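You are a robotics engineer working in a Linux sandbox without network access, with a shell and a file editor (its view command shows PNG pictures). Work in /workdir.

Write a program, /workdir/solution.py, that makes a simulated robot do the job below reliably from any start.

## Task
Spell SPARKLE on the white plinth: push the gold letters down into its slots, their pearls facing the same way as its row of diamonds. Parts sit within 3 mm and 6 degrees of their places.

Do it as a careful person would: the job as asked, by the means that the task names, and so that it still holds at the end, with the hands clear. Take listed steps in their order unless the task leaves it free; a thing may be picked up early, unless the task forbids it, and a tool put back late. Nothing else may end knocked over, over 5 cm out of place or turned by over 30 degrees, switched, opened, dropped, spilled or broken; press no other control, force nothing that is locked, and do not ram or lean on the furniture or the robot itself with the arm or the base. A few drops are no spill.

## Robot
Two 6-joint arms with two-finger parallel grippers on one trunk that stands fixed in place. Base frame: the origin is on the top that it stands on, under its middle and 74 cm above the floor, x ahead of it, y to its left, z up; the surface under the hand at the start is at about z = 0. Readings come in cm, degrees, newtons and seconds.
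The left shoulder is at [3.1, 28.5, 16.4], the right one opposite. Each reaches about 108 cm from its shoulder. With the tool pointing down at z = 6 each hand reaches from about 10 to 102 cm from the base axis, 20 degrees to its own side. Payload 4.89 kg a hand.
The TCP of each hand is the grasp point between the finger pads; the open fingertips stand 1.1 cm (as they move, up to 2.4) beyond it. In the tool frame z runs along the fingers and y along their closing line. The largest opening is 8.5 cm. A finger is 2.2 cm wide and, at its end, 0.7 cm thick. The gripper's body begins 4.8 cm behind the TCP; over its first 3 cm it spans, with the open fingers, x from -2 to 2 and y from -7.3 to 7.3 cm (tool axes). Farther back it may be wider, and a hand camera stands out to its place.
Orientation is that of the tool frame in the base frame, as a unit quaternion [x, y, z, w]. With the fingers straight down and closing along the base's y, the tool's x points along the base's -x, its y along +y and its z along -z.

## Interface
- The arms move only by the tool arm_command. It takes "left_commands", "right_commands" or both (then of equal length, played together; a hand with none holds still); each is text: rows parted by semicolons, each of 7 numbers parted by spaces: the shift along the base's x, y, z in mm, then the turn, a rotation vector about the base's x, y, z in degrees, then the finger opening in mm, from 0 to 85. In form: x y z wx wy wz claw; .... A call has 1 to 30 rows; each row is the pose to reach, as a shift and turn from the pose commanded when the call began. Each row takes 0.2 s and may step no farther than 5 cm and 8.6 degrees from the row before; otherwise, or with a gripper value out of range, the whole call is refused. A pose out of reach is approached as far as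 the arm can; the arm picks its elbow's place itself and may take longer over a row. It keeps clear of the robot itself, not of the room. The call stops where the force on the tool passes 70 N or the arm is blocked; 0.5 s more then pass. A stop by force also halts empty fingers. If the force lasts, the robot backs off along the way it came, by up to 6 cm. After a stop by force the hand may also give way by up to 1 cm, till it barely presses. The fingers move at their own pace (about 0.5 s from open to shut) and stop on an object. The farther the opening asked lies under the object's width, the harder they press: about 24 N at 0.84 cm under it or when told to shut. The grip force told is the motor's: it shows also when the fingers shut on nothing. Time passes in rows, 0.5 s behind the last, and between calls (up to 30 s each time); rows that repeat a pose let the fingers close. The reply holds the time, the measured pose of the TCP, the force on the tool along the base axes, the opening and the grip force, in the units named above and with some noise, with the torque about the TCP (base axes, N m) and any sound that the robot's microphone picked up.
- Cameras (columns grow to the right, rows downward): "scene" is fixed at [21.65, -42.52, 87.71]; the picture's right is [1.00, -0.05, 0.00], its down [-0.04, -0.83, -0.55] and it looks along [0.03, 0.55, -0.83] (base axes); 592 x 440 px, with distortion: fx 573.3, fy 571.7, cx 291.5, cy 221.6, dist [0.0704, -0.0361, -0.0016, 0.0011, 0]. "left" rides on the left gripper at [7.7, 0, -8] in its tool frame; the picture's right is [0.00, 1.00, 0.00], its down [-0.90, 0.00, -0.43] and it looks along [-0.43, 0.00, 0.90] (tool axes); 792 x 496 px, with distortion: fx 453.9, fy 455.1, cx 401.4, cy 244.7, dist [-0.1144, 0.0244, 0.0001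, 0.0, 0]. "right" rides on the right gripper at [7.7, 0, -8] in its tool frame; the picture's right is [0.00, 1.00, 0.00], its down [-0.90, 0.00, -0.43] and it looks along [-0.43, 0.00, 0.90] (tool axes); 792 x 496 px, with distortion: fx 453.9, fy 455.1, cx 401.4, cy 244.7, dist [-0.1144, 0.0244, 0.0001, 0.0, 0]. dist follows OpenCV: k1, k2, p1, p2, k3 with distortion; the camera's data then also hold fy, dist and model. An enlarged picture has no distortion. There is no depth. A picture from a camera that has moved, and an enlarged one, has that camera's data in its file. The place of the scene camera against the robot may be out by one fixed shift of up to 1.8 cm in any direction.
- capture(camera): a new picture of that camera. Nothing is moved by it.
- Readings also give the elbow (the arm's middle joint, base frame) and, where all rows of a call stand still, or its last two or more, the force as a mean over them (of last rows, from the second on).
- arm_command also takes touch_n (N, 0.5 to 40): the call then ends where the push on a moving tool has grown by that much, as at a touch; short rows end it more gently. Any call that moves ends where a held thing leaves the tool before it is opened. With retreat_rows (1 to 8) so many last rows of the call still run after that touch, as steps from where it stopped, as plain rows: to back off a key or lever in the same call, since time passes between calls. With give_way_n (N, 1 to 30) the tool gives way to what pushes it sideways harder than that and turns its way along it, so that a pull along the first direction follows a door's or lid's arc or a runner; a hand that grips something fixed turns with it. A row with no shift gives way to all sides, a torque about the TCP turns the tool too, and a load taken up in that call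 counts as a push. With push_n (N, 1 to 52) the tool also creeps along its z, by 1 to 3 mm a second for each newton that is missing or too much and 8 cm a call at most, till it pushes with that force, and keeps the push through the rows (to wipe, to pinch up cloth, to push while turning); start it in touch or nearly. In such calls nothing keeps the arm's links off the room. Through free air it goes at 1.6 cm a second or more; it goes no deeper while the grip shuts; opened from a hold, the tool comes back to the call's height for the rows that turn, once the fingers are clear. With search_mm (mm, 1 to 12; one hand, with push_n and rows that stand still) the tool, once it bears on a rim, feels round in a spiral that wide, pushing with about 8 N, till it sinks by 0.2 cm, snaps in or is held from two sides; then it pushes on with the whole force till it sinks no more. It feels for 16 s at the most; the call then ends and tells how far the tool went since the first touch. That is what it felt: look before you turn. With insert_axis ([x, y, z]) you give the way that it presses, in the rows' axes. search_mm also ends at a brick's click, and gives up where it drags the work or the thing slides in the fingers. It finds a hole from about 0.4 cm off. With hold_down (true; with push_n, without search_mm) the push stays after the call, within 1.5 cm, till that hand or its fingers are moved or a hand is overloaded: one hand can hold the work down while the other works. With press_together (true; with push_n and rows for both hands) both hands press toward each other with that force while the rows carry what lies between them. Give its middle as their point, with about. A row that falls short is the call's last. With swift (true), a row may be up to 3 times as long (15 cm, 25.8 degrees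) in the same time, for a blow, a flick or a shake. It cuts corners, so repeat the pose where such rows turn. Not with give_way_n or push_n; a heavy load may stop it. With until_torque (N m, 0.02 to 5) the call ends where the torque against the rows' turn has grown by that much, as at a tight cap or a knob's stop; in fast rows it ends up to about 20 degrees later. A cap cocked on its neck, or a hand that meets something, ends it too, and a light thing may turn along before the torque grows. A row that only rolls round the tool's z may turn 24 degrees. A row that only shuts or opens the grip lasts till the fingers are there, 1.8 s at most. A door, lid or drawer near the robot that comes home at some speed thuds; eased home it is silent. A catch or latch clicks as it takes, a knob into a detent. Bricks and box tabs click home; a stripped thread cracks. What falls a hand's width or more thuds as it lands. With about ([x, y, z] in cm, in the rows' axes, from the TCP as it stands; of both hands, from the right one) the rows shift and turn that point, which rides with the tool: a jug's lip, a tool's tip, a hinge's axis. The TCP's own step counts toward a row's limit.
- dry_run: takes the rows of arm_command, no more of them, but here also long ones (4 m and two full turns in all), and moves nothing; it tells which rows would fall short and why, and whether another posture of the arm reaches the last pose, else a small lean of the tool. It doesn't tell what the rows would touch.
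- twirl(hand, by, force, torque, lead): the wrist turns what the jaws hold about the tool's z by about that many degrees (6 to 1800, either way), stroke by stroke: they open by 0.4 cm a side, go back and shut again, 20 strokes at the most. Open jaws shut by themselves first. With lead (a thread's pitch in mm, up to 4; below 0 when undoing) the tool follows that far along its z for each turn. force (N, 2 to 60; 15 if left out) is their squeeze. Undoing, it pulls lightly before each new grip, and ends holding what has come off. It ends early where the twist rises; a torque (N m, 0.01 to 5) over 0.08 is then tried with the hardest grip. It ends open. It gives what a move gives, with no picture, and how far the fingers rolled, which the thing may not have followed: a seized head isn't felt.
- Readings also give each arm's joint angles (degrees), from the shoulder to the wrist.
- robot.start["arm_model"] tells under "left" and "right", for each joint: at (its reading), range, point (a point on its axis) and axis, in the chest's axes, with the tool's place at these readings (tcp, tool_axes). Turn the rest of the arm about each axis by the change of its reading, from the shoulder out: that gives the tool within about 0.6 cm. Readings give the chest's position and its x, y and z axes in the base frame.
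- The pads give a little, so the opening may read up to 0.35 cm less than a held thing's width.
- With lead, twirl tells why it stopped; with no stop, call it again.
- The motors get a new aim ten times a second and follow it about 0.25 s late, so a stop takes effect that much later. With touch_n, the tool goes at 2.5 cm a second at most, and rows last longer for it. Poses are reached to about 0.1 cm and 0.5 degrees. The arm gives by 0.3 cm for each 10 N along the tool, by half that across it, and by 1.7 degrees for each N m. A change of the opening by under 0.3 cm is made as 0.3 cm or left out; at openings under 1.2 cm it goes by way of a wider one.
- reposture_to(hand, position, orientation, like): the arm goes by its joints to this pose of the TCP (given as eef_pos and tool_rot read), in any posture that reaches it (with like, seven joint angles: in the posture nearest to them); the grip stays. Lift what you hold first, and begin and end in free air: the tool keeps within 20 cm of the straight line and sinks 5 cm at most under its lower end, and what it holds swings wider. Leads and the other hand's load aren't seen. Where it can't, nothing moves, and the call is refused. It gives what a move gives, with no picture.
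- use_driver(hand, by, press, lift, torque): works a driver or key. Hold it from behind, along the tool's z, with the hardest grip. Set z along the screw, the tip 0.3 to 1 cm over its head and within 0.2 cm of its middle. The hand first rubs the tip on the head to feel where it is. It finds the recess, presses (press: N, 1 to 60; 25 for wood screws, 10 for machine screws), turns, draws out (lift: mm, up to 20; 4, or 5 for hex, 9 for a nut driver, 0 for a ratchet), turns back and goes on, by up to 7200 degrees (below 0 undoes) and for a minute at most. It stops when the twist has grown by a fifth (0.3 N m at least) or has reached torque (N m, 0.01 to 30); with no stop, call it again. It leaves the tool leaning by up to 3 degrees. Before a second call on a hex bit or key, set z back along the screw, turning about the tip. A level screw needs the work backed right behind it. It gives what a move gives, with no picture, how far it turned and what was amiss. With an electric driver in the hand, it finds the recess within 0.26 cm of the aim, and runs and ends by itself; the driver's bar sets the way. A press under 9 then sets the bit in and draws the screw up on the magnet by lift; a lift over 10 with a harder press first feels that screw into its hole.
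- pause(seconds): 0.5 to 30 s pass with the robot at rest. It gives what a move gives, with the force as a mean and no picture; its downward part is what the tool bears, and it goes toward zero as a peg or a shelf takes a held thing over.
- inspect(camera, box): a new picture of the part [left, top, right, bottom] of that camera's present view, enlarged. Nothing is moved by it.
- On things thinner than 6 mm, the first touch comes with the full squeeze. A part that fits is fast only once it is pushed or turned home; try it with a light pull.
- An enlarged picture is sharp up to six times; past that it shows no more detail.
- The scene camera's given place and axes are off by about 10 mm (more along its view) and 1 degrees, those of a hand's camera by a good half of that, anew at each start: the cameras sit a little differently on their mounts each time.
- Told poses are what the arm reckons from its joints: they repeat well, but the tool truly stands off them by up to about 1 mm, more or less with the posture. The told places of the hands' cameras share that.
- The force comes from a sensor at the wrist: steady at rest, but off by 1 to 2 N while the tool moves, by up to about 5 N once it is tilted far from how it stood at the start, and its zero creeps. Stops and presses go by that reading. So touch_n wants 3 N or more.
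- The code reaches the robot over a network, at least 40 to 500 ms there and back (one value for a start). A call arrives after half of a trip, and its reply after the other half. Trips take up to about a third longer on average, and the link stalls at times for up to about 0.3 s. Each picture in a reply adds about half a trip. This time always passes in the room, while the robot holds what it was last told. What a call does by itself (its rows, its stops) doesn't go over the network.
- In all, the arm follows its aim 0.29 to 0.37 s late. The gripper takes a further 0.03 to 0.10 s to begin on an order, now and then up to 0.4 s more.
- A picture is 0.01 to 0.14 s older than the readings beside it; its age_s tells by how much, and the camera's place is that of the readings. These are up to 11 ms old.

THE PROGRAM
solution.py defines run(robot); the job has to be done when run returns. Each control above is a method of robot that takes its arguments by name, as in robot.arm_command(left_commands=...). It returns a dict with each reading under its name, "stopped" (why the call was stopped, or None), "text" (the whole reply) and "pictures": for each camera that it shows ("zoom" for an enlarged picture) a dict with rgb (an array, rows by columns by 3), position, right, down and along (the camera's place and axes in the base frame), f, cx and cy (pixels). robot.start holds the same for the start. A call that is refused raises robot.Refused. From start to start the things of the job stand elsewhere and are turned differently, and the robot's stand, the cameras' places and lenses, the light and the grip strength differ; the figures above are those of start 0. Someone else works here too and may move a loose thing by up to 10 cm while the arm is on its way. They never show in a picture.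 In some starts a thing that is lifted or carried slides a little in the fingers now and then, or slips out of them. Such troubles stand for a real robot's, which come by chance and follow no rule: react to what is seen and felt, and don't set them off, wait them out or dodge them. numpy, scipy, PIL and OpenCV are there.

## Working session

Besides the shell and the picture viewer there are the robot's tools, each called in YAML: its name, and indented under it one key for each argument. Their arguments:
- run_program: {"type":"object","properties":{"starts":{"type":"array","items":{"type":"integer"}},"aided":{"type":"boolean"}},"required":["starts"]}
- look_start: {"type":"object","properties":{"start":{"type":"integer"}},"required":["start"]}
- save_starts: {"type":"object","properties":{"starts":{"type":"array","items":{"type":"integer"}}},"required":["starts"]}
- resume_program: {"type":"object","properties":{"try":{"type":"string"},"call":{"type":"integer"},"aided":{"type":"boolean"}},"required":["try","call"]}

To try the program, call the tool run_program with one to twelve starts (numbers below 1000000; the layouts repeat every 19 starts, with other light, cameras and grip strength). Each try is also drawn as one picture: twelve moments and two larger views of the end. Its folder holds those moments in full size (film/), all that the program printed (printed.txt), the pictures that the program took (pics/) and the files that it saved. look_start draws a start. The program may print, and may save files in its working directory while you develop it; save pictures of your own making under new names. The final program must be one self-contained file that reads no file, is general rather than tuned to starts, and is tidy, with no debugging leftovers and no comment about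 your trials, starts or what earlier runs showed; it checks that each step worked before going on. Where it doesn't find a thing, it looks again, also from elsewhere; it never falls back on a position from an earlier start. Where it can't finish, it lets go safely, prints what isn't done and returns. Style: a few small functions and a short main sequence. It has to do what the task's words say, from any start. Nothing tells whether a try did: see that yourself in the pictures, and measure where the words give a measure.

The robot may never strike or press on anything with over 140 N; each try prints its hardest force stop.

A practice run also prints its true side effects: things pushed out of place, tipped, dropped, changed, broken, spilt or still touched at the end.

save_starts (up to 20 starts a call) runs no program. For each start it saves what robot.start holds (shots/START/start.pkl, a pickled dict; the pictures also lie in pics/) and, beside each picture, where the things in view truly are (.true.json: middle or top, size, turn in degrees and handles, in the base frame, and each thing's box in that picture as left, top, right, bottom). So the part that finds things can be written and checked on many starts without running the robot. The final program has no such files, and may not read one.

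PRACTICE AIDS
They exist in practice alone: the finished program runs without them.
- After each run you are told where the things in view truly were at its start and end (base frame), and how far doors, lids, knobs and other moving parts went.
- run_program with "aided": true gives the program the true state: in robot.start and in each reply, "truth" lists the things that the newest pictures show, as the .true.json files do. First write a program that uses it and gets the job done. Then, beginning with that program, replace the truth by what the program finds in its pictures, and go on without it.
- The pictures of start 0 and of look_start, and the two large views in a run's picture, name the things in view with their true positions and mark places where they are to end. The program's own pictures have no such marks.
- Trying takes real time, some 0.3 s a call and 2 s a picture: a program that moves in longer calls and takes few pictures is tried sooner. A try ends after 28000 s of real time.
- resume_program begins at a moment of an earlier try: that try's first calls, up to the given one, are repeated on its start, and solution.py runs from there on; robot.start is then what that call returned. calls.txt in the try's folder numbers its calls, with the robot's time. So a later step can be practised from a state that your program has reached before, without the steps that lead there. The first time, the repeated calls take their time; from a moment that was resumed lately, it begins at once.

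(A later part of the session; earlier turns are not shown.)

```bash
cd /workdir; cat src/f_fit.py src/g_find.py
```

```text
# ---------------------------------------------------------------- fitting shapes to pictures

FREE, ON_TABLE = (3, 3, 3, 30, 30, 30), (3, 3, 1e-4, 1e-4, 1e-4, 30)
Fit = namedtuple("Fit", "frame share matched")  # a pose, and the share and number of edge points found there


def silhouette(view, letter, frame):
    mask = np.zeros(view.rgb.shape[:2], np.uint8)
    hulls = letter_hulls(letter)
    corners = np.round(16 * view.pixels(place(frame, np.vstack(hulls)))).astype(np.int32)
    for piece in np.split(corners, np.cumsum([len(hull) for hull in hulls])[:-1]):
        cv2.fillConvexPoly(mask, cv2.convexHull(piece), 1, shift=4)
    return mask


def visible_edges(view, name, frame, boxes):
    """The points of a thing's edges that stand out in a view, and their two normals."""
    local = letter_edges(name) if name in STROKES else block_edges(name.split()[0])
    points, first, second = place(frame, local[:, 0]), local[:, 1] @ frame[:3, :3].T, local[:, 2] @ frame[:3, :3].T
    keep = dot(first, view.eye - points) * dot(second, view.eye - points) < 0
    if name == "plinth":
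        keep[:] = True
    elif name not in STROKES:
        points, keep[:] = points - SIZES["stand"][2] * Z * ~keep[:, None], True
    keep[keep] = view.sees(points[keep], boxes)
    return points[keep], first[keep], second[keep]


def edge_response(view, name, line):
    """How much each place on short lines across the edges looks like the thing's edge."""
    def fall(image, span):
        values = sample(image, line)
        return ndimage.gaussian_filter1d(-values, span, axis=1, order=1, mode="nearest") * 5 * span

    if name not in STROKES:
        return fall(view.light, 1.5) * (1 if name == "plinth" else -1) / 60
    change = np.maximum(fall(view.warmth, 1.5), 0) + .5 * np.abs(fall(view.light, 1.5))
    return np.minimum(change / 30, 2) * np.clip(np.max([fall(view.gold, 4), fall(view.tint, 4) / .3, fall(view.glare, 3)], 0), 0, 1)


def find_edges(view, name, frame, reach, boxes=()):
    """Edge points, how their image moves across the edge as they shift, how far off it is, and trust."""
    points, first, second = visible_edges(view, name, frame, boxes)
    centre = view.pixels(points)
    slope = np.stack([view.pixels(points + .01 * axis) - centre for axis in (X, Y, Z)], -1) / .01
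    across = unit(dot(slope, np.cross(first, second)[:, None]))[:, ::-1] * [1, -1]
    outward = first + second if name in STROKES else first
    across *= np.sign(dot(across, dot(slope, outward[:, None])))[:, None]
    if name in STROKES:
        keep = sample(silhouette(view, name, frame), centre + 2 * across) == 0
        points, centre, slope, across = points[keep], centre[keep], slope[keep], across[keep]
    reach = max(reach * view.scale(frame[:3, 3]), 2.5)
    offsets = np.arange(-reach - 3, reach + 3, .5)
    line = centre[:, None] + offsets[:, None] * across[:, None]
    response = edge_response(view, name, line) * np.exp(-.7 * (offsets / reach)**2) * (np.abs(offsets) <= reach)
    best = response.argmax(1)[:, None] if len(points) else np.zeros((0, 1), int)
    near = np.clip(response - .7 * np.take_along_axis(response, best, 1), 0, None)
    near *= np.abs(np.arange(len(offsets)) - best) <= 4
    trust = np.clip(np.take_along_axis(response, best, 1)[:, 0] / .5, 0, 1)
    lit = (trust > .3) | (sample(view.light, line).max(1) > 70)
    found = points, dot(np.swapaxes(slope, 1, 2), across[:, None]), near @ offsets / (near.sum(1) + 1e-9), trust
    return [part[lit] for part in found]


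def robust_step(rows, misses, trust, spread):
    """The step that best explains the misses, outliers apart; spread is its prior's size."""
    step, scale = np.zeros(len(spread)), 1.5 * np.median(np.abs(misses[trust > .3]).tolist() + [1]) + .5
    for _ in range(6):
        weight = trust / (1 + ((misses - rows @ step) / scale)**2)
        step = np.linalg.solve(rows.T @ (rows * weight[:, None]) + np.diag(8 / np.square(spread)), rows.T @ (misses * weight))
        scale = max(.7 * scale, .7)
    return step


def motion_rows(points, gradient, pivot):
    return np.c_[gradient, np.radians(np.cross(points - pivot, gradient))]


def moved_about(frame, step, pivot):
    return pose(pivot) @ nudge(step) @ pose(-pivot) @ frame


def all_but(things, *names):
    return {name: frame for name, frame in things.items() if name not in names}


def boxes_but(things, *names):
    return [box_of(name, frame) for name, frame in all_but(things, *names).items()]


def fit(views, name, frame, reaches, spread=FREE, boxes=(), axes=np.eye(3), riders=()):
    """Move a thing's pose onto its edges, and those of the letters that ride in it, in the views.

    Each reach is how far edges are looked for in one round. The spread tells how freely the
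    thing may shift along and turn about the axes. The boxes are what may hide it."""
    axes = np.kron(np.eye(2), axes)
    for reach in reaches:
        parts, pivot = {name: frame} | {letter: frame @ SEATS[letter] for letter in riders}, box_of(name, frame)[0][:3, 3]
        found = [find_edges(view, part, at, reach, [*boxes, *boxes_but(parts, part)]) for view in views for part, at in parts.items()]
        points, gradient, misses, trust = map(np.concatenate, zip(*found))
        rows = np.c_[motion_rows(points, gradient, pivot) @ axes, np.ones(len(points))]
        step = robust_step(rows, misses, trust, np.r_[spread, .5])
        frame = moved_about(frame, axes @ step[:6], pivot)
    matched = trust @ (np.abs(misses - rows @ step) < .7 + .05 * length(gradient))
    return Fit(frame, matched / (len(trust) + 8), matched)


# ---------------------------------------------------------------- finding the plinth and the stands

GRAIN = .4
TABLE = np.stack(np.meshgrid(np.arange(-3, 66, GRAIN), np.arange(-50, 83, GRAIN), [0.], indexing="ij"), -1)[:, :, 0]
STANDS = ("stand 1", "stand 2", "stand 3")
DIAMOND_PITCH = 1.5
CALIBRATION = [(-10, Z, X, 24), (0, Z - 1.4 * Y, X, 26), (8, Z - .8 * Y, -X, 34),  # aim along the plinth, side, roll, distance
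               (10, Z, Y, 24), (0, Z + 1.4 * Y, -X, 26), (-8, Z + .8 * Y, X, 34)]


def plan_view(views, kind):
    """Over the table, at the height of a block's top: above 0 where it is as bright or dark as that top."""
    total, count = np.zeros((2,) + TABLE.shape[:2], np.float32)
    for view in views:
        pixels = view.pixels(TABLE + SIZES[kind][2] * Z)
        seen, light = sample(view.free, pixels) > .99, np.log(sample(view.light, pixels) + 10)
        if seen.any():
            contrast = np.clip(light - np.median(light[seen]), -.9, .6)
            total += seen * (contrast - .15 if kind == "plinth" else -contrast - .3)
            count += seen
    return total / np.maximum(count, 1)


def match_block(plan, kind):
    """How well a block's top matches a plan view at best, and at which pose."""
    long, wide, high = np.array(SIZES[kind]) / [2, 2, 1]
    grid = np.stack(np.meshgrid(*[np.arange(-52, 53) * GRAIN] * 2, [0.], indexing="ij"), -1)[:, :, 0]
    best = -np.inf, None
    for yaw in range(0, 180, 3):
        x, y, _ = np.moveaxis(np.abs(grid @ turn(yaw * Z)), -1, 0)
        beyond = np.maximum(x - long, y - wide)
        inner, ring = beyond < 0, (beyond > 0) & (beyond < 1.6)
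        pattern = inner / inner.sum() - ring / ring.sum()
        if kind == "plinth":
            slots = (y < .5) & (np.abs(x[..., None] - SLOTS).min(-1) < 1.1)
            pattern += .3 * (inner / inner.sum() - slots / slots.sum())
        score = cv2.filter2D(plan, -1, pattern.astype(np.float32), borderType=cv2.BORDER_CONSTANT)
        at = np.unravel_index(score.argmax(), score.shape)
        if score[at] > best[0]:
            best = score[at], pose(TABLE[at] + high * Z, turn(yaw * Z))
    return best


def find_stands(cell, views):
    plan, stands = plan_view(views, "stand"), {}
    for name in STANDS:
        score, frame = match_block(plan, "stand")
        frame, share, _ = fit(views, name, frame, (1, .6, .3), ON_TABLE, boxes_but(cell.things, *STANDS))
        plan[length(TABLE - frame[:3, 3]) < 11] = -.3
        if score + share > .8:
            stands[name] = frame
    cell.things = all_but(cell.things, *STANDS) | stands


def seated(cell):
    """The letters that are known to stand in their slots."""
    misses = {name: mismatch(cell.things[name], cell.slot(name)) for name in WORD if name in cell.things}
    return [name for name, (distance, angle) in misses.items() if distance < .3 and angle < 6]


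def move_plinth(cell, frame):
    """Note a new pose of the plinth, with the letters in it. Its front stays the side that it was."""
    yaw = heading(frame)
    if "plinth" in cell.things and frame[:3, 0] @ cell.things["plinth"][:3, 0] < 0:
        yaw += 180
    letters = seated(cell)
    cell.things["plinth"] = pose([*frame[:2, 3], SIZES["plinth"][2]], turn(yaw * Z))
    cell.things.update({letter: cell.slot(letter) for letter in letters})


def fit_plinth(cell, view, starts, spread=ON_TABLE):
    """The plinth's pose in a view, near one of the given ones; None unless its edges, its ends too, are there."""
    riders, best = seated(cell), Fit(None, .55, 0)
    boxes = boxes_but(cell.things, "plinth", *riders) + [box_of(cell.held[hand][0], cell.load(hand)) for hand in cell.held]
    for start in starts:
        found = fit([view], "plinth", start, (1, .6, .3, .15, .1), spread, boxes, riders=riders)
        letters = [box_of(name, found.frame @ SEATS[name]) for name in riders]
        points, _, misses, trust = find_edges(view, "plinth", found.frame, .3, boxes + letters)
        ends = (trust * (np.abs(misses) < 2))[np.abs(place(inverse(found.frame), points)[:, 0]) > 17.9]
        if found.share > best.share + .02 and ends.sum() > .35 * (len(ends) - 3):
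            best = found
    return best.frame


def spot_plinth(cell, view, spread=ON_TABLE):
    """The plinth's pose, wherever it is in a view, or None."""
    known, matched = cell.things["plinth"], match_block(plan_view([view], "plinth"), "plinth")[1]
    if matched[:3, 0] @ known[:3, 0] < 0:
        matched = matched @ ABOUT_FACE
    return fit_plinth(cell, view, [known] + [matched @ pose(shift * X) for shift in (0, -5, 5, -10, 10)], spread)


def relocate_plinth(cell, guess):
    for side in (Z, Z + .6 * X, Z - .6 * Y, Z + .6 * Y):
        view = look(cell, cell.free_hands(), guess[:3, 3], 40, towards(side))
        frame = spot_plinth(cell, view) if view else None
        if frame is not None:
            return move_plinth(cell, frame)
    raise Trouble("the plinth was not found")


def solve_mount(views, frames):
    """The camera's true place on its hand, the plinth's pose and the pixels that stay unexplained."""
    found = [find_edges(view, "plinth", frame, .1) for view, frame in zip(views, frames)]
    x, y, _ = np.mean([frame[:3, 3] for frame in frames], 0)
    mount, plinth = np.eye(4), pose([x, y, SIZES["plinth"][2]], turn(heading(frames[0]) * Z))
    for _ in range(5):
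        rows, misses = [], []
        for view, frame, (points, gradient, miss, _) in zip(views, frames, found):
            camera = view.told @ mount
            now = place(plinth @ inverse(frame), points)
            local, slope = place(inverse(camera), now), gradient @ view.camera[:3, :3]
            local *= place(inverse(view.camera), points)[:, 2:] / local[:, 2:]
            misses.append(miss - dot(slope, local - place(inverse(view.camera), points)))
            rows.append(np.c_[motion_rows(now, slope @ camera[:3, :3].T, plinth[:3, 3]),
                              -motion_rows(local, slope, 0), np.ones(len(now))])
        rows, misses, trust = np.vstack(rows), np.concatenate(misses), np.concatenate([f[3] for f in found])
        step = robust_step(rows, misses, trust, np.r_[ON_TABLE, 2, 2, 2, 2, 2, 2, .5])
        plinth, mount = moved_about(plinth, step, plinth[:3, 3]), mount @ nudge(step[6:])
    return mount, plinth, np.percentile(np.abs(misses - rows @ step)[trust > .5], 90)


def calibrate(cell, hand):
    """Learn how a camera sits on its hand from a round of views in which the plinth stood still."""
    views, frames = [], []
    for along, side, roll, distance in 3 * CALIBRATION:
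        plinth = cell.things["plinth"]
        view = look(cell, [hand], place(plinth, [along * X])[0], distance, towards(plinth[:3, :3] @ side),
                    plinth[:3, :3] @ roll * (.4 if plinth[0, 0] > 0 else -.4))
        frame = spot_plinth(cell, view, FREE) if view else None
        if frame is None:
            continue
        views, frames = (views + [view])[-len(CALIBRATION):], (frames + [frame])[-len(CALIBRATION):]
        move_plinth(cell, frame)
        if len(views) == len(CALIBRATION):
            mount, plinth, miss = solve_mount(views, frames)
            if miss < 1.5:
                cell.mount[hand] = mount
                move_plinth(cell, plinth)
                return
    raise Trouble(f"the {hand} camera found no steady plinth")


def diamond_evidence(view, plinth, side, boxes):
    """Above 0 if this long side of the plinth is silvery and repeats at the diamonds' pitch, below 0 if it is plain."""
    x, z = np.meshgrid(np.arange(-16.5, 16.5, .05), np.arange(-2.35, -.6, .05))
    points = place(plinth, np.stack([x, 0 * x + side * SIZES["plinth"][1] / 2, z], -1))
    seen = view.sees(points[::11].reshape(-1, 3), boxes).reshape(-1, x.shape[1]).all(0)
    if seen.sum() * .05 < 4 * DIAMOND_PITCH:
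        return 0
    light, warmth = sample(view.light, view.pixels(points)) + 10, sample(view.warmth, view.pixels(points))
    ripple = np.clip(np.log(light / ndimage.gaussian_filter1d(light, 6)), -.08, .08) * ndimage.minimum_filter1d(seen, 30)

    def power(waves):
        return (np.abs(ripple @ np.exp(2j * np.pi * np.outer(x[0], waves) / DIAMOND_PITCH))**2).mean(1) + 1e-9

    rhythm = np.median(np.log(power([1, 2, 3, 4]) / power([1.3, 1.5, 1.7, 2.3, 2.5, 2.7, 3.3, 3.5, 3.7]))) - 1.7
    return rhythm + np.clip(1 - 25 * np.median((warmth / light)[:, seen]), -1.5, 1.5)


def find_front(cell):
    """Turn the plinth's frame so that its diamonds face the way of a letter's pearls."""
    evidence = 0
    for count, (along, side) in enumerate(product((0, -9, 9, 0), (-1, 1))):
        plinth = cell.things["plinth"]
        view = look(cell, cell.free_hands(), place(plinth, [(along, 3.5 * side, -1.4)])[0], 24,
                    towards(side * plinth[:3, 1] + .8 * Z))
        plinth = spot_plinth(cell, view) if view else None
        if plinth is not None:
            move_plinth(cell, plinth)
            evidence -= side * diamond_evidence(view, plinth, side, boxes_but(cell.things, "plinth"))
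        if count and abs(evidence) > 2.5:
            cell.things["plinth"] = cell.things["plinth"] @ (ABOUT_FACE if evidence < 0 else np.eye(4))
            cell.front_known = True
            return
    raise Trouble("the diamonds were not seen")
```

```bash
cd /workdir; cat src/h_letters.py src/i_grips.py
```

```text
# ---------------------------------------------------------------- finding the letters

ATTITUDES = Rotation.random(3000, random_state=0).as_matrix()


def blocks(things):
    return [box_of(name, frame) for name, frame in things.items() if name not in STROKES]


def gold_at(views, points, things, unseen=0):
    """How surely each point is gold in all the views that show it."""
    total, count = np.zeros((2, len(points)))
    for view in views:
        pixels = view.pixels(points)
        seen = (sample(view.free, pixels) > .99) & ~hidden(view.eye, points, blocks(things))
        total, count = total + seen * sample(view.gold, pixels), count + seen
    return np.where(count > 1, 1 - (count - total) / np.sqrt(count + 1e-9), unseen)


def unexplained(points, things, margin):
    """Whether points lie clear of all known letters."""
    gaps = [letter_gap(name, place(inverse(frame), points)) for name, frame in things.items() if name in STROKES]
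    return np.min(gaps + [np.full(len(points), np.inf)], 0) > margin


def fresh_gold(views, points, things):
    """Whether points lie clear of the known letters and show as gold beside them in two views or more."""
    count = 0
    for view in views:
        known = sum((silhouette(view, name, things[name]) for name in things.keys() & STROKES.keys()), 0 * view.free)
        count += sample(view.gold * (cv2.dilate(known, disc(3)) == 0), view.pixels(points)) > .5
    return (count > 1) & unexplained(points, things, 1.3)


def settle(core, rotations, centres, pull):
    """One step of many poses of a set of points, each point drawn by the pull where it is."""
    arms = core @ np.swapaxes(rotations, 1, 2)
    pulls = pull(arms + centres[:, None])
    torque = np.cross(core, pulls @ rotations).sum(1)
    twist = torque @ inverse(dot(core, core).sum() * np.eye(3) - core.T @ core)
    return rotations @ turn(np.degrees(1.6 * twist)), centres + 1.6 * pulls.mean(1), dot(pulls, pulls).mean(1)


def guess_letters(views, spot, things):
    """Letters and poses that fill the gold round a spot, best first."""
    step = .25
    grid = np.stack(np.meshgrid(*[np.arange(-28, 29) * step] * 3, indexing="ij"), -1) + spot
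    points = grid.reshape(-1, 3)
    solid = ((gold_at(views, points, things) > .6) & (points[:, 2] > 0)).reshape(grid.shape[:3])
    body = grid[solid & (length(grid - spot) < 6)]
    body = body[unexplained(body, things, .6)]
    if len(body) < 100:
        return []
    depth = step * (ndimage.distance_transform_edt(~solid) - ndimage.distance_transform_edt(solid)) + .45
    slope = unit(np.stack(np.gradient(ndimage.gaussian_filter(depth, 1)), -1))
    pulls = (-np.clip(depth, 0, 1.5)[..., None] * slope).reshape(-1, 3)

    def pull(at):
        return pulls[np.clip(((at - points[0]) / step + .5).astype(int), 0, 56) @ [57 * 57, 57, 1]]

    body = body[np.linspace(0, len(body) - 1, 120).astype(int)]
    near = cdist(body, body) < np.linspace(3, 7, 6).repeat(20).reshape(6, 20).T.reshape(-1, 1)
    seeds, guesses = near @ body / near.sum(1)[:, None], []
    for letter in STROKES:
        middle = letter_core(letter).mean(0)
        rotations, centres = ATTITUDES, np.resize(seeds, (len(ATTITUDES), 3))
        for rounds, keep in ((4, 500), (8, 60), (20, 60)):
            for _ in range(rounds):
                rotations, centres, strain = settle(letter_core(letter) - middle, rotations, centres, pull)
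            cover = np.exp(-2 * letter_gap(letter, (body - centres[:, None]) @ rotations + middle)).mean(1)
            scores = cover * np.exp(-6 * strain)
            best = np.argsort(-scores)[:keep]
            rotations, centres, scores = rotations[best], centres[best], scores[best]
        for k, frame in enumerate(pose(centres, rotations) @ pose(-middle)):
            if k == 0 or (dot(rotations[:k], rotations[k]).sum(1) < 2.9).all():
                guesses.append((scores[k], letter, frame))
    return sorted(guesses, key=lambda guess: -guess[0])


def pearl_evidence(views, letter, frame, boxes):
    """Above 0 if the views show pearls on the letter's front and none on its back."""
    evidence = 0
    for view in views:
        facing = unit(view.eye - frame[:3, 3]) @ frame[:3, 1]
        lines = [upright(spaced(a, b, .07), .55 * np.sign(facing)) for a, b in segments(letter)]
        points = place(frame, np.vstack([line[line[:, 2] > .8] for line in lines]))
        light, seen = np.log(sample(view.light, view.pixels(points)) + 10), view.sees(points, boxes)
        if abs(facing) > .3 and seen.sum() > 30:
            ripple = np.median(np.abs(ndimage.gaussian_filter1d(light, 1) - ndimage.gaussian_filter1d(light, 4))[seen])
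            evidence -= facing * np.clip(np.log(ripple / .013 + 1e-9), -1.5, 1.5)
    return evidence


def rate(views, letter, frame, things):
    """Fit a letter; gives a score from its edges and from the gold that it explains, the share of edges and the pose."""
    boxes = boxes_but(things)
    frame, share, _ = fit(views, letter, frame, (.5, .3, .15, .1), FREE, boxes)
    area = 0
    for view in views:
        mask = silhouette(view, letter, frame) * view.free
        for name in things.keys() & STROKES.keys():
            mask[silhouette(view, name, things[name]) > 0] = 0
        area += (mask * (2 * view.gold - 1)).sum() / view.scale(frame[:3, 3])**2 / len(views)
    return share + area / 25 + .05 * np.tanh(pearl_evidence(views, letter, frame, boxes)), share, letter, frame


def laid_flat(frame):
    """The nearest pose in which a letter lies on its face or its back on the table."""
    back = np.copysign(1, frame[2, 1]) * Z
    up = unit(np.cross(frame[:3, 0], back) + frame[:3, 2] * (X + Y))
    return pose([*place(frame, [2.4 * Z])[0, :2], .68], np.array([np.cross(back, up), back, up]).T) @ pose(-2.4 * Z)


def recognise(views, spot, things, former):
    """The likeliest letter at a spot, its pose and whether it is beyond doubt; None if there is none.

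    A letter that was also the former verdict needs less of a lead over the other letters."""
    guesses = [guess[1:] for guess in guess_letters(views, spot, things)[:6]]
    guesses += [(letter, laid_flat(frame)) for letter, frame in guesses if abs(frame[2, 1]) > .6]
    rated = [rate(views, letter, frame, things) for letter, frame in guesses]
    if not rated:
        return None
    frame = max(rated, key=lambda item: item[0])[3]
    rated += [rate(views, letter, start, things) for letter in STROKES for start in (frame, frame @ ABOUT_FACE)]
    rated.sort(key=lambda item: -item[0])
    score, share, letter, frame = rated[0]
    rival = max(points - .03 * (name != letter == former) for points, _, name, at in rated
                if name != letter or letter in WORD and mismatch(at, frame)[1] > 30)
    alone = unexplained(place(frame, letter_core(letter)), all_but(things, letter), .2)
    return (letter, frame, share > .75 and score > rival + .05) if alone.mean() > .7 else None


def examine(cell, spot, views):
    """Take close views of a spot, adding to those at hand, until its letter is known; False if that fails."""
    letter, normal = None, 0 * Y
    for _ in range(7):
        around = spot + 3.5 * np.vstack([np.eye(3), -X, -Y])
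        near = [view for view in views if length(view.eye - spot) < 43 and view.sees(around).sum() > 3][-4:]
        if len(near) > 2:
            found = recognise(near, spot, cell.things, letter)
            if found is None:
                return False
            letter, frame, sure = found
            if sure:
                cell.things[letter] = frame
                return True
            normal = frame[:3, 1]
        taken = np.reshape([unit(view.eye - spot) for view in near], (-1, 3))

        def dislike(sides):
            height = np.abs(sides[:, 2] - (.75 if near else 1))
            return 3 * height + 3 * np.maximum(sides @ taken.T - .6, 0).sum(1) - 2 * np.abs(sides @ normal)

        views += filter(None, [look(cell, cell.free_hands(), spot, 25, dislike)])
    return False


def find_letters(cell, views):
    """Forget the letters that the views do not show, and examine the gold that no letter explains."""
    for letter in cell.things.keys() & STROKES.keys():
        if (gold_at(views, place(cell.things[letter], letter_core(letter)), cell.things, unseen=1) > .3).mean() < .6:
            del cell.things[letter]
    points = np.vstack([TABLE[16:-10, 12:-12].reshape(-1, 3) + z * Z for z in np.arange(.7, 8, 1.4)])
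    points, close_views = points[gold_at(views, points, cell.things) > .5], []
    for _ in range(14):
        rest = points[fresh_gold(views, points, cell.things)][:4000]
        crowds = cdist(rest, rest) < 3
        if crowds.sum(1).max(initial=0) < 10 or cell.things.keys() | {held[0] for held in cell.held.values()} >= STROKES.keys():
            break
        spot = rest[crowds[crowds.sum(1).argmax()]].mean(0)
        if not examine(cell, spot, close_views):
            points = points[length(points - spot) > 4]


def survey(cell):
    """Look over the whole table and note where everything is."""
    first = cell.dice.uniform(0, 180) if cell.mount else 0
    views = [look(cell, cell.free_hands(), np.array([32, y, 0]), 48, towards(bearing(azimuth, 72)))
             for k, y in enumerate((-20, 0, 22, 44, 62)) for azimuth in (first + 180 * k, first + 180 * (k + 1))]
    views = list(filter(None, views))
    guess = match_block(plan_view(views, "plinth"), "plinth")[1]
    (relocate_plinth if len(cell.mount) == len(HANDS) else move_plinth)(cell, guess)
    for hand in HANDS:
        if hand not in cell.mount:
            calibrate(cell, hand)
    for view in views:
        view.camera = view.told @ cell.mount[view.hand]
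    find_stands(cell, views)
    if not cell.front_known:
        find_front(cell)
    find_letters(cell, views)
    cell.unsure = False


# ---------------------------------------------------------------- choosing grips
# A grip is the tool's pose in the letter's frame, with the width between the pads.

HANDOVER_COST, EASY = 1.0, 2.3
OPEN_TABLE = np.array([42, 15, 0])
LEANS = [(0, 1.1, 0), (0, .5, .12), (20, .7, .2), (35, .3, .3), (50, 0, .45)]  # lean, place of the pads' corner, cost


def face_grips(letter):
    """Grips on a letter's front and back, from any side, each with its width and a cost."""
    strokes, tip = upright(np.vstack([spaced(a, b, .3) for a, b in segments(letter)])), fingertip(1.2)
    bar = upright(spaced(np.array([-2.2, .2]), np.array([2.2, .2]), .3))
    for angle, x, z in product(range(0, 360, 15), np.arange(-2.1, 2.2, .7), np.arange(.5, 5.6, .7)):
        grip = pose((x, -.1, z), turn(angle * Y)) @ pose(-tip * Z)
        points, foot = place(inverse(grip), strokes)[:, ::2], place(inverse(grip), bar)[:, ::2]
        held = points[(np.abs(points - [0, tip - 1.8]) < [.95, 1.65]).all(1)]
        if len(held) > 3 and min(points[:, 1].min() - .5, foot[:, 1].min() - 1.4) > -4.2:
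            on_bar = (np.abs(foot - [0, tip - 1.9]) < [1.5, 2.3]).all(1).any()
            middle = held.mean(0)
            cost = .9 / np.sqrt(len(held)) + .2 / length(held.std(0)) + .15 * abs(middle[0]) + .05 * abs(middle[1] - 1)
            yield grip, 1.2 + .15 * on_bar, cost + .2 * on_bar - .3


def edge_grips(letter):
    """Grips on two opposite edges of a letter, from its front or its back."""
    rim = np.vstack([border(outline, .25) for outline, _ in prisms(letter)])
    points, normals = upright(rim[letter_gap(letter, upright(rim[:, 0] + .2 * rim[:, 1])) > .12]).swapaxes(0, 1)
    flat = ((normals @ normals.T > .999) & (cdist(points, points) < .7)).sum(1) > 2
    apart = points[:, None] - points
    square = np.minimum(dot(unit(apart), normals[:, None]), -dot(unit(apart), normals))
    for i, j in np.argwhere((square > .985) & (length(apart) > .8) & (length(apart) < 7.25)):
        width, across, middle = length(apart[i, j]), unit(apart[i, j]), (points[i] + points[j]) / 2
        cost = 0 if abs(width - 4.4) < .02 and middle[2] < .5 else .15 if flat[i] and flat[j] else .45
        cost += 12 * (1 - square[i, j]) + .03 * length(middle - 2.5 * Z) + .3 * (width > 6.5)
        for side, depth, (lean, aside, extra) in product((Y, -Y), (.45, .25), LEANS):
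            corner = pose(middle, np.array([np.cross(across, side), across, side]).T) @ pose((aside, 0, depth), turn(-lean * Y))
            grip = corner @ pose((-1.1, 0, -fingertip(width)))
            if thing_gap(letter, np.eye(4), hands_at(grip, [width + .15, width + PLAY])).min() > 0:
                yield grip, width, cost + extra + .45 - depth


@cache
def grips_of(letter):
    """Arrays of grips, widths and costs: the best of each group of like grips, both ways round."""
    best = {}
    for grip, width, cost in sorted([*face_grips(letter), *edge_grips(letter)], key=lambda item: item[2]):
        group = np.r_[grip[:3, 3] * [.8, 5, .8], 8 * grip[:3, 2], 2 * np.abs(grip[:3, 1]), width]
        best.setdefault(tuple(np.round(group)), (grip, width, cost))
    grips, widths, costs = map(np.array, zip(*best.values()))
    return np.concatenate([grips, grips @ ABOUT_FACE]), np.tile(widths, 2), np.tile(costs, 2)


def on_faces(grips):
    return np.abs(grips[..., 1, 1]) > .9


def lifted(frame, tools, gripper):
    """Tool poses raised until both the gripper and its letter, now at that frame, are clear of the clutter."""
    rise = CLUTTER + 1 - (place(frame, LETTER_BALLS[:, :3])[:, 2] - LETTER_BALLS[:, 3]).min()
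    return raised(pose(rise * Z) @ tools, gripper)


def reach_costs(cell, hand, letter, frame, grips, widths):
    """How awkward it is to take a letter from a pose, or to leave it there, with each grip."""
    costs, tools = np.full(len(grips), np.inf), frame @ grips
    some = np.flatnonzero((tools[:, 2, 2] < -.3) & np.isfinite(joints_for(hand, tools)[:, 0]))
    if not len(some):
        return costs
    tools, wide, shut = tools[some], hands_at(np.eye(4), widths[some] + PLAY), hands_at(np.eye(4), widths[some])
    others = all_but(cell.things, letter)
    empty = np.array([tools, backed(tools, 2), backed(tools, 4.5), backed(tools), raised(backed(tools), wide)])
    loaded = np.array([tools, pose(3 * Z) @ tools, lifted(frame, tools, shut)])
    gap = np.minimum(things_gap(others | {letter: frame}, moved_balls(empty, wide)).min(0),
                     things_gap(others, moved_balls(loaded, shut)).min(0))
    joints = joints_for(hand, np.concatenate([empty[[4, 3, 0]], loaded[1:]]))
    keep = (gap > .1) & (room_gap(moved_balls(tools, shut), 0) > .12) & (np.abs(np.diff(joints, axis=0)).max((0, 2)) < 45)
    keep &= drum_gap(hand, joints[..., 0].min(0), [frame, *map(cell.slot, seated(cell))]) > 0
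    some, gap, joints, wide = some[keep], gap[keep], joints[:, keep], wide[keep]
    if len(some):
        room = np.array([clearance(hand, posture, wide, floor) for posture, floor in zip(joints, (CLUTTER, -9, -9, -9, CLUTTER - 1))])
        limits = np.minimum(joints - JOINT_LOW, JOINT_HIGH - joints).min((0, 2))
        penalty = 1.5 * np.maximum(.55 - gap, 0) + .5 * np.maximum(2 - room[1:4].min(0), 0) + np.maximum(.3 - limits / 40, 0)
        penalty += 3 * np.maximum(-drum_gap(hand, joints[..., 0].min(0), letter_poses(cell)), 0)
        costs[some] = np.where(room.min(0) > 0, penalty + .4 * (1 + tools[keep, 2, 2]) + .05 * effort(HOME[hand], joints[0]), np.inf)
    return costs


def insert_costs(cell, hand, letter, grips, widths):
    costs, some = np.full(len(grips), np.inf), on_faces(grips) & (grips[:, 2, 2] < -.65)
    costs[some] = reach_costs(cell, hand, letter, cell.slot(letter), grips[some], widths[some]) + 1 + grips[some, 2, 2]
    return costs


def onward_costs(cell, hand, letter, grips, widths):
    """The cost of getting from each of a hand's grips into the slot, by way of the other hand if need be."""
    theirs, their_widths, costs = grips_of(letter)
    back_again = np.where(on_faces(theirs), 2 * HANDOVER_COST, np.inf)
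    costs = costs + HANDOVER_COST + np.minimum(insert_costs(cell, OTHER[hand], letter, theirs, their_widths), back_again)
    best = np.minimum(insert_costs(cell, hand, letter, grips, widths), 6 * HANDOVER_COST)
    mine, order = hands_at(grips, widths + PLAY / 2), np.argsort(costs)
    for k in np.r_[order[:50], order[50::7]]:
        some = best > costs[k]
        if some.any():
            gap = ball_gap(mine[some], hands_at(theirs[k], [their_widths[k] + PLAY / 2])[0])
            best[some] = np.minimum(best[some], np.where(gap > .6, costs[k] + .4 * np.maximum(1.3 - gap, 0), np.inf))
    return best


def plan_pick(cell, letter):
    """The cost, the hand, the grip and its width for the best way to pick up a letter."""
    frame, (grips, widths, costs) = cell.things[letter], grips_of(letter)
    rising = [moved_balls(pose(rise * Z) @ frame, np.insert(letter_core(letter), 3, .3, axis=1)) for rise in (.8, 1.6, 3, 5)]
    covered = things_gap(all_but(cell.things, letter), np.vstack(rising)) < 0
    plans = [(np.inf, None, None, None)]
    for hand in HANDS:
        total = shuffled(cell, costs + reach_costs(cell, hand, letter, frame, grips, widths)) + 2 * covered
        some = np.argsort(total)[:min(200, np.isfinite(total).sum())]
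        if len(some):
            total = total[some] + onward_costs(cell, hand, letter, grips[some], widths[some])
            plans.append((total.min(), hand, grips[some[total.argmin()]], widths[some[total.argmin()]]))
    return min(plans, key=lambda plan: plan[0])


def plan_drag(cell, hand, letter):
    """The cost, the hand and its first and last pose for the best way to draw a letter into the open by its top."""
    frame, fingers, others = cell.things[letter], hand_balls(PLAY / 2), all_but(cell.things, letter)
    body = moved_balls(frame, np.insert(letter_core(letter), 3, .3, axis=1))
    top = body[np.argmax(3 * body[:, 2] - length(body - body.mean(0))), :3] + STROKE * Z
    tools = pose(0 * X, np.tile(ATTITUDES[ATTITUDES[:, 2, 2] < -.75], (30, 1, 1)))
    balls = moved_balls(tools, fingers)
    tools[:, :3, 3] = top + fingers[0, 3] * Z - balls[np.arange(len(tools)), balls[..., 2].argmin(1), :3]
    pulls = bearing(cell.dice.uniform(0, 360, len(tools)), 0) * cell.dice.uniform(4, 18, (len(tools), 1))
    shifts = pose(np.linspace(0 * pulls, pulls, 9))
    paths = np.array([raised(tools, fingers), *(shifts @ tools), raised(shifts[-1] @ tools, fingers)])
    joints, swept = usable_joints(cell, hand, paths), moved_balls(shifts, body)
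    gaps = np.min([things_gap(others, swept), ball_gap(swept, np.vstack([POST, *FOOT.values()]))], 0)
    costs = .1 * length(top + pulls - OPEN_TABLE) - np.minimum(gaps[-1], 8) - gaps[1:].min(0).clip(max=2) + 6 * tools[:, 2, 2]
    costs = shuffled(cell, np.where((gaps.min(0) > min(gaps[0, 0] - .05, .8)) & (gaps[-1] > gaps[0]), costs, np.nan))
    plans = [(np.inf, hand, None, None)]
    for k in np.argsort(costs)[:np.isfinite(costs).sum()]:
        if len(plans) < 13 and np.abs(np.diff(joints[:, k], axis=0)).max() < 45:
            room = clearance(hand, joints[:, k], fingers, -9).min()
            if room > .5 and things_gap(others, moved_balls(paths[:, k], fingers)).min() > .3:
                after = plan_pick(replace(cell, things=others | {letter: shifts[-1, k] @ frame}), letter)[0]
                plans.append((min(after, 9) + .2 * costs[k] + .5 * max(2.5 - room, 0), hand, paths[1, k], paths[-2, k]))
    return min(plans, key=lambda plan: plan[0])


def find_meeting(cell, giver, grip, width):
    """A pose of the held letter at which the other hand can take it with this grip, or None."""
    taker, hold = OTHER[giver], cell.held[giver][1]
    frames = pose(cell.dice.uniform((30, -10, 17), (52, 35, 27), (4 * len(ATTITUDES), 3)), np.tile(ATTITUDES, (4, 1, 1)))
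    mine = usable_joints(cell, giver, frames @ np.array([hold, backed(hold)])[:, None])
    theirs = usable_joints(cell, taker, frames @ np.array([grip, backed(grip)])[:, None])
    costs = .3 * effort(cell.joints(giver), mine).mean(0) + .3 * effort(HOME[taker], theirs).mean(0) + .03 * frames[:, 2, 3]
    costs += 2 * np.maximum(frames[:, 2] @ hold[:, 2], frames[:, 2] @ grip[:, 2])
    some = np.argsort(costs)[:min(150, np.isfinite(costs).sum())]
    for k in some:
        if np.abs(np.diff(mine[:, k], axis=0)).max() < 30 and np.abs(np.diff(theirs[:, k], axis=0)).max() < 30:
            gaps = [clearance(giver, mine[:, k], gripper_balls(cell, giver), others=link_balls(taker, theirs[0, k])),
                    clearance(taker, theirs[:, k], hand_balls(round(width + PLAY, 1)), others=link_balls(giver, mine[0, k]))]
            if np.min(gaps) > 1.5:
                return frames[k]
    return None


def plan_handover(cell, giver):
    """The other hand's grip on the held letter, its width, and where the letter is to be for that."""
    (letter, hold), opening = cell.held[giver], cell.opening(giver)
    grips, widths, costs = (part[on_faces(grips_of(letter)[0])] for part in grips_of(letter))
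    mine = np.vstack([*hands_at(hold, [opening]), *hands_at(np.array([backed(hold, back) for back in (0, 2, 4)]), [opening + PLAY] * 3)])
    gap = np.min([ball_gap(hands_at(backed(grips, back), widths + play), mine)
                  for back, play in ((0, 0), (0, PLAY), (2, PLAY), (4, PLAY))], 0)
    grips, widths, costs, gap = (part[gap > .3] for part in (grips, widths, costs, gap))
    if len(grips):
        costs = costs + onward_costs(cell, OTHER[giver], letter, grips, widths) + .6 * np.maximum(1 - gap, 0)
    for k in np.argsort(shuffled(cell, costs))[:12]:
        frame = find_meeting(cell, giver, grips[k], widths[k])
        if frame is not None:
            return grips[k], widths[k], frame
    raise Trouble(f"the hands cannot pass {letter}")
```

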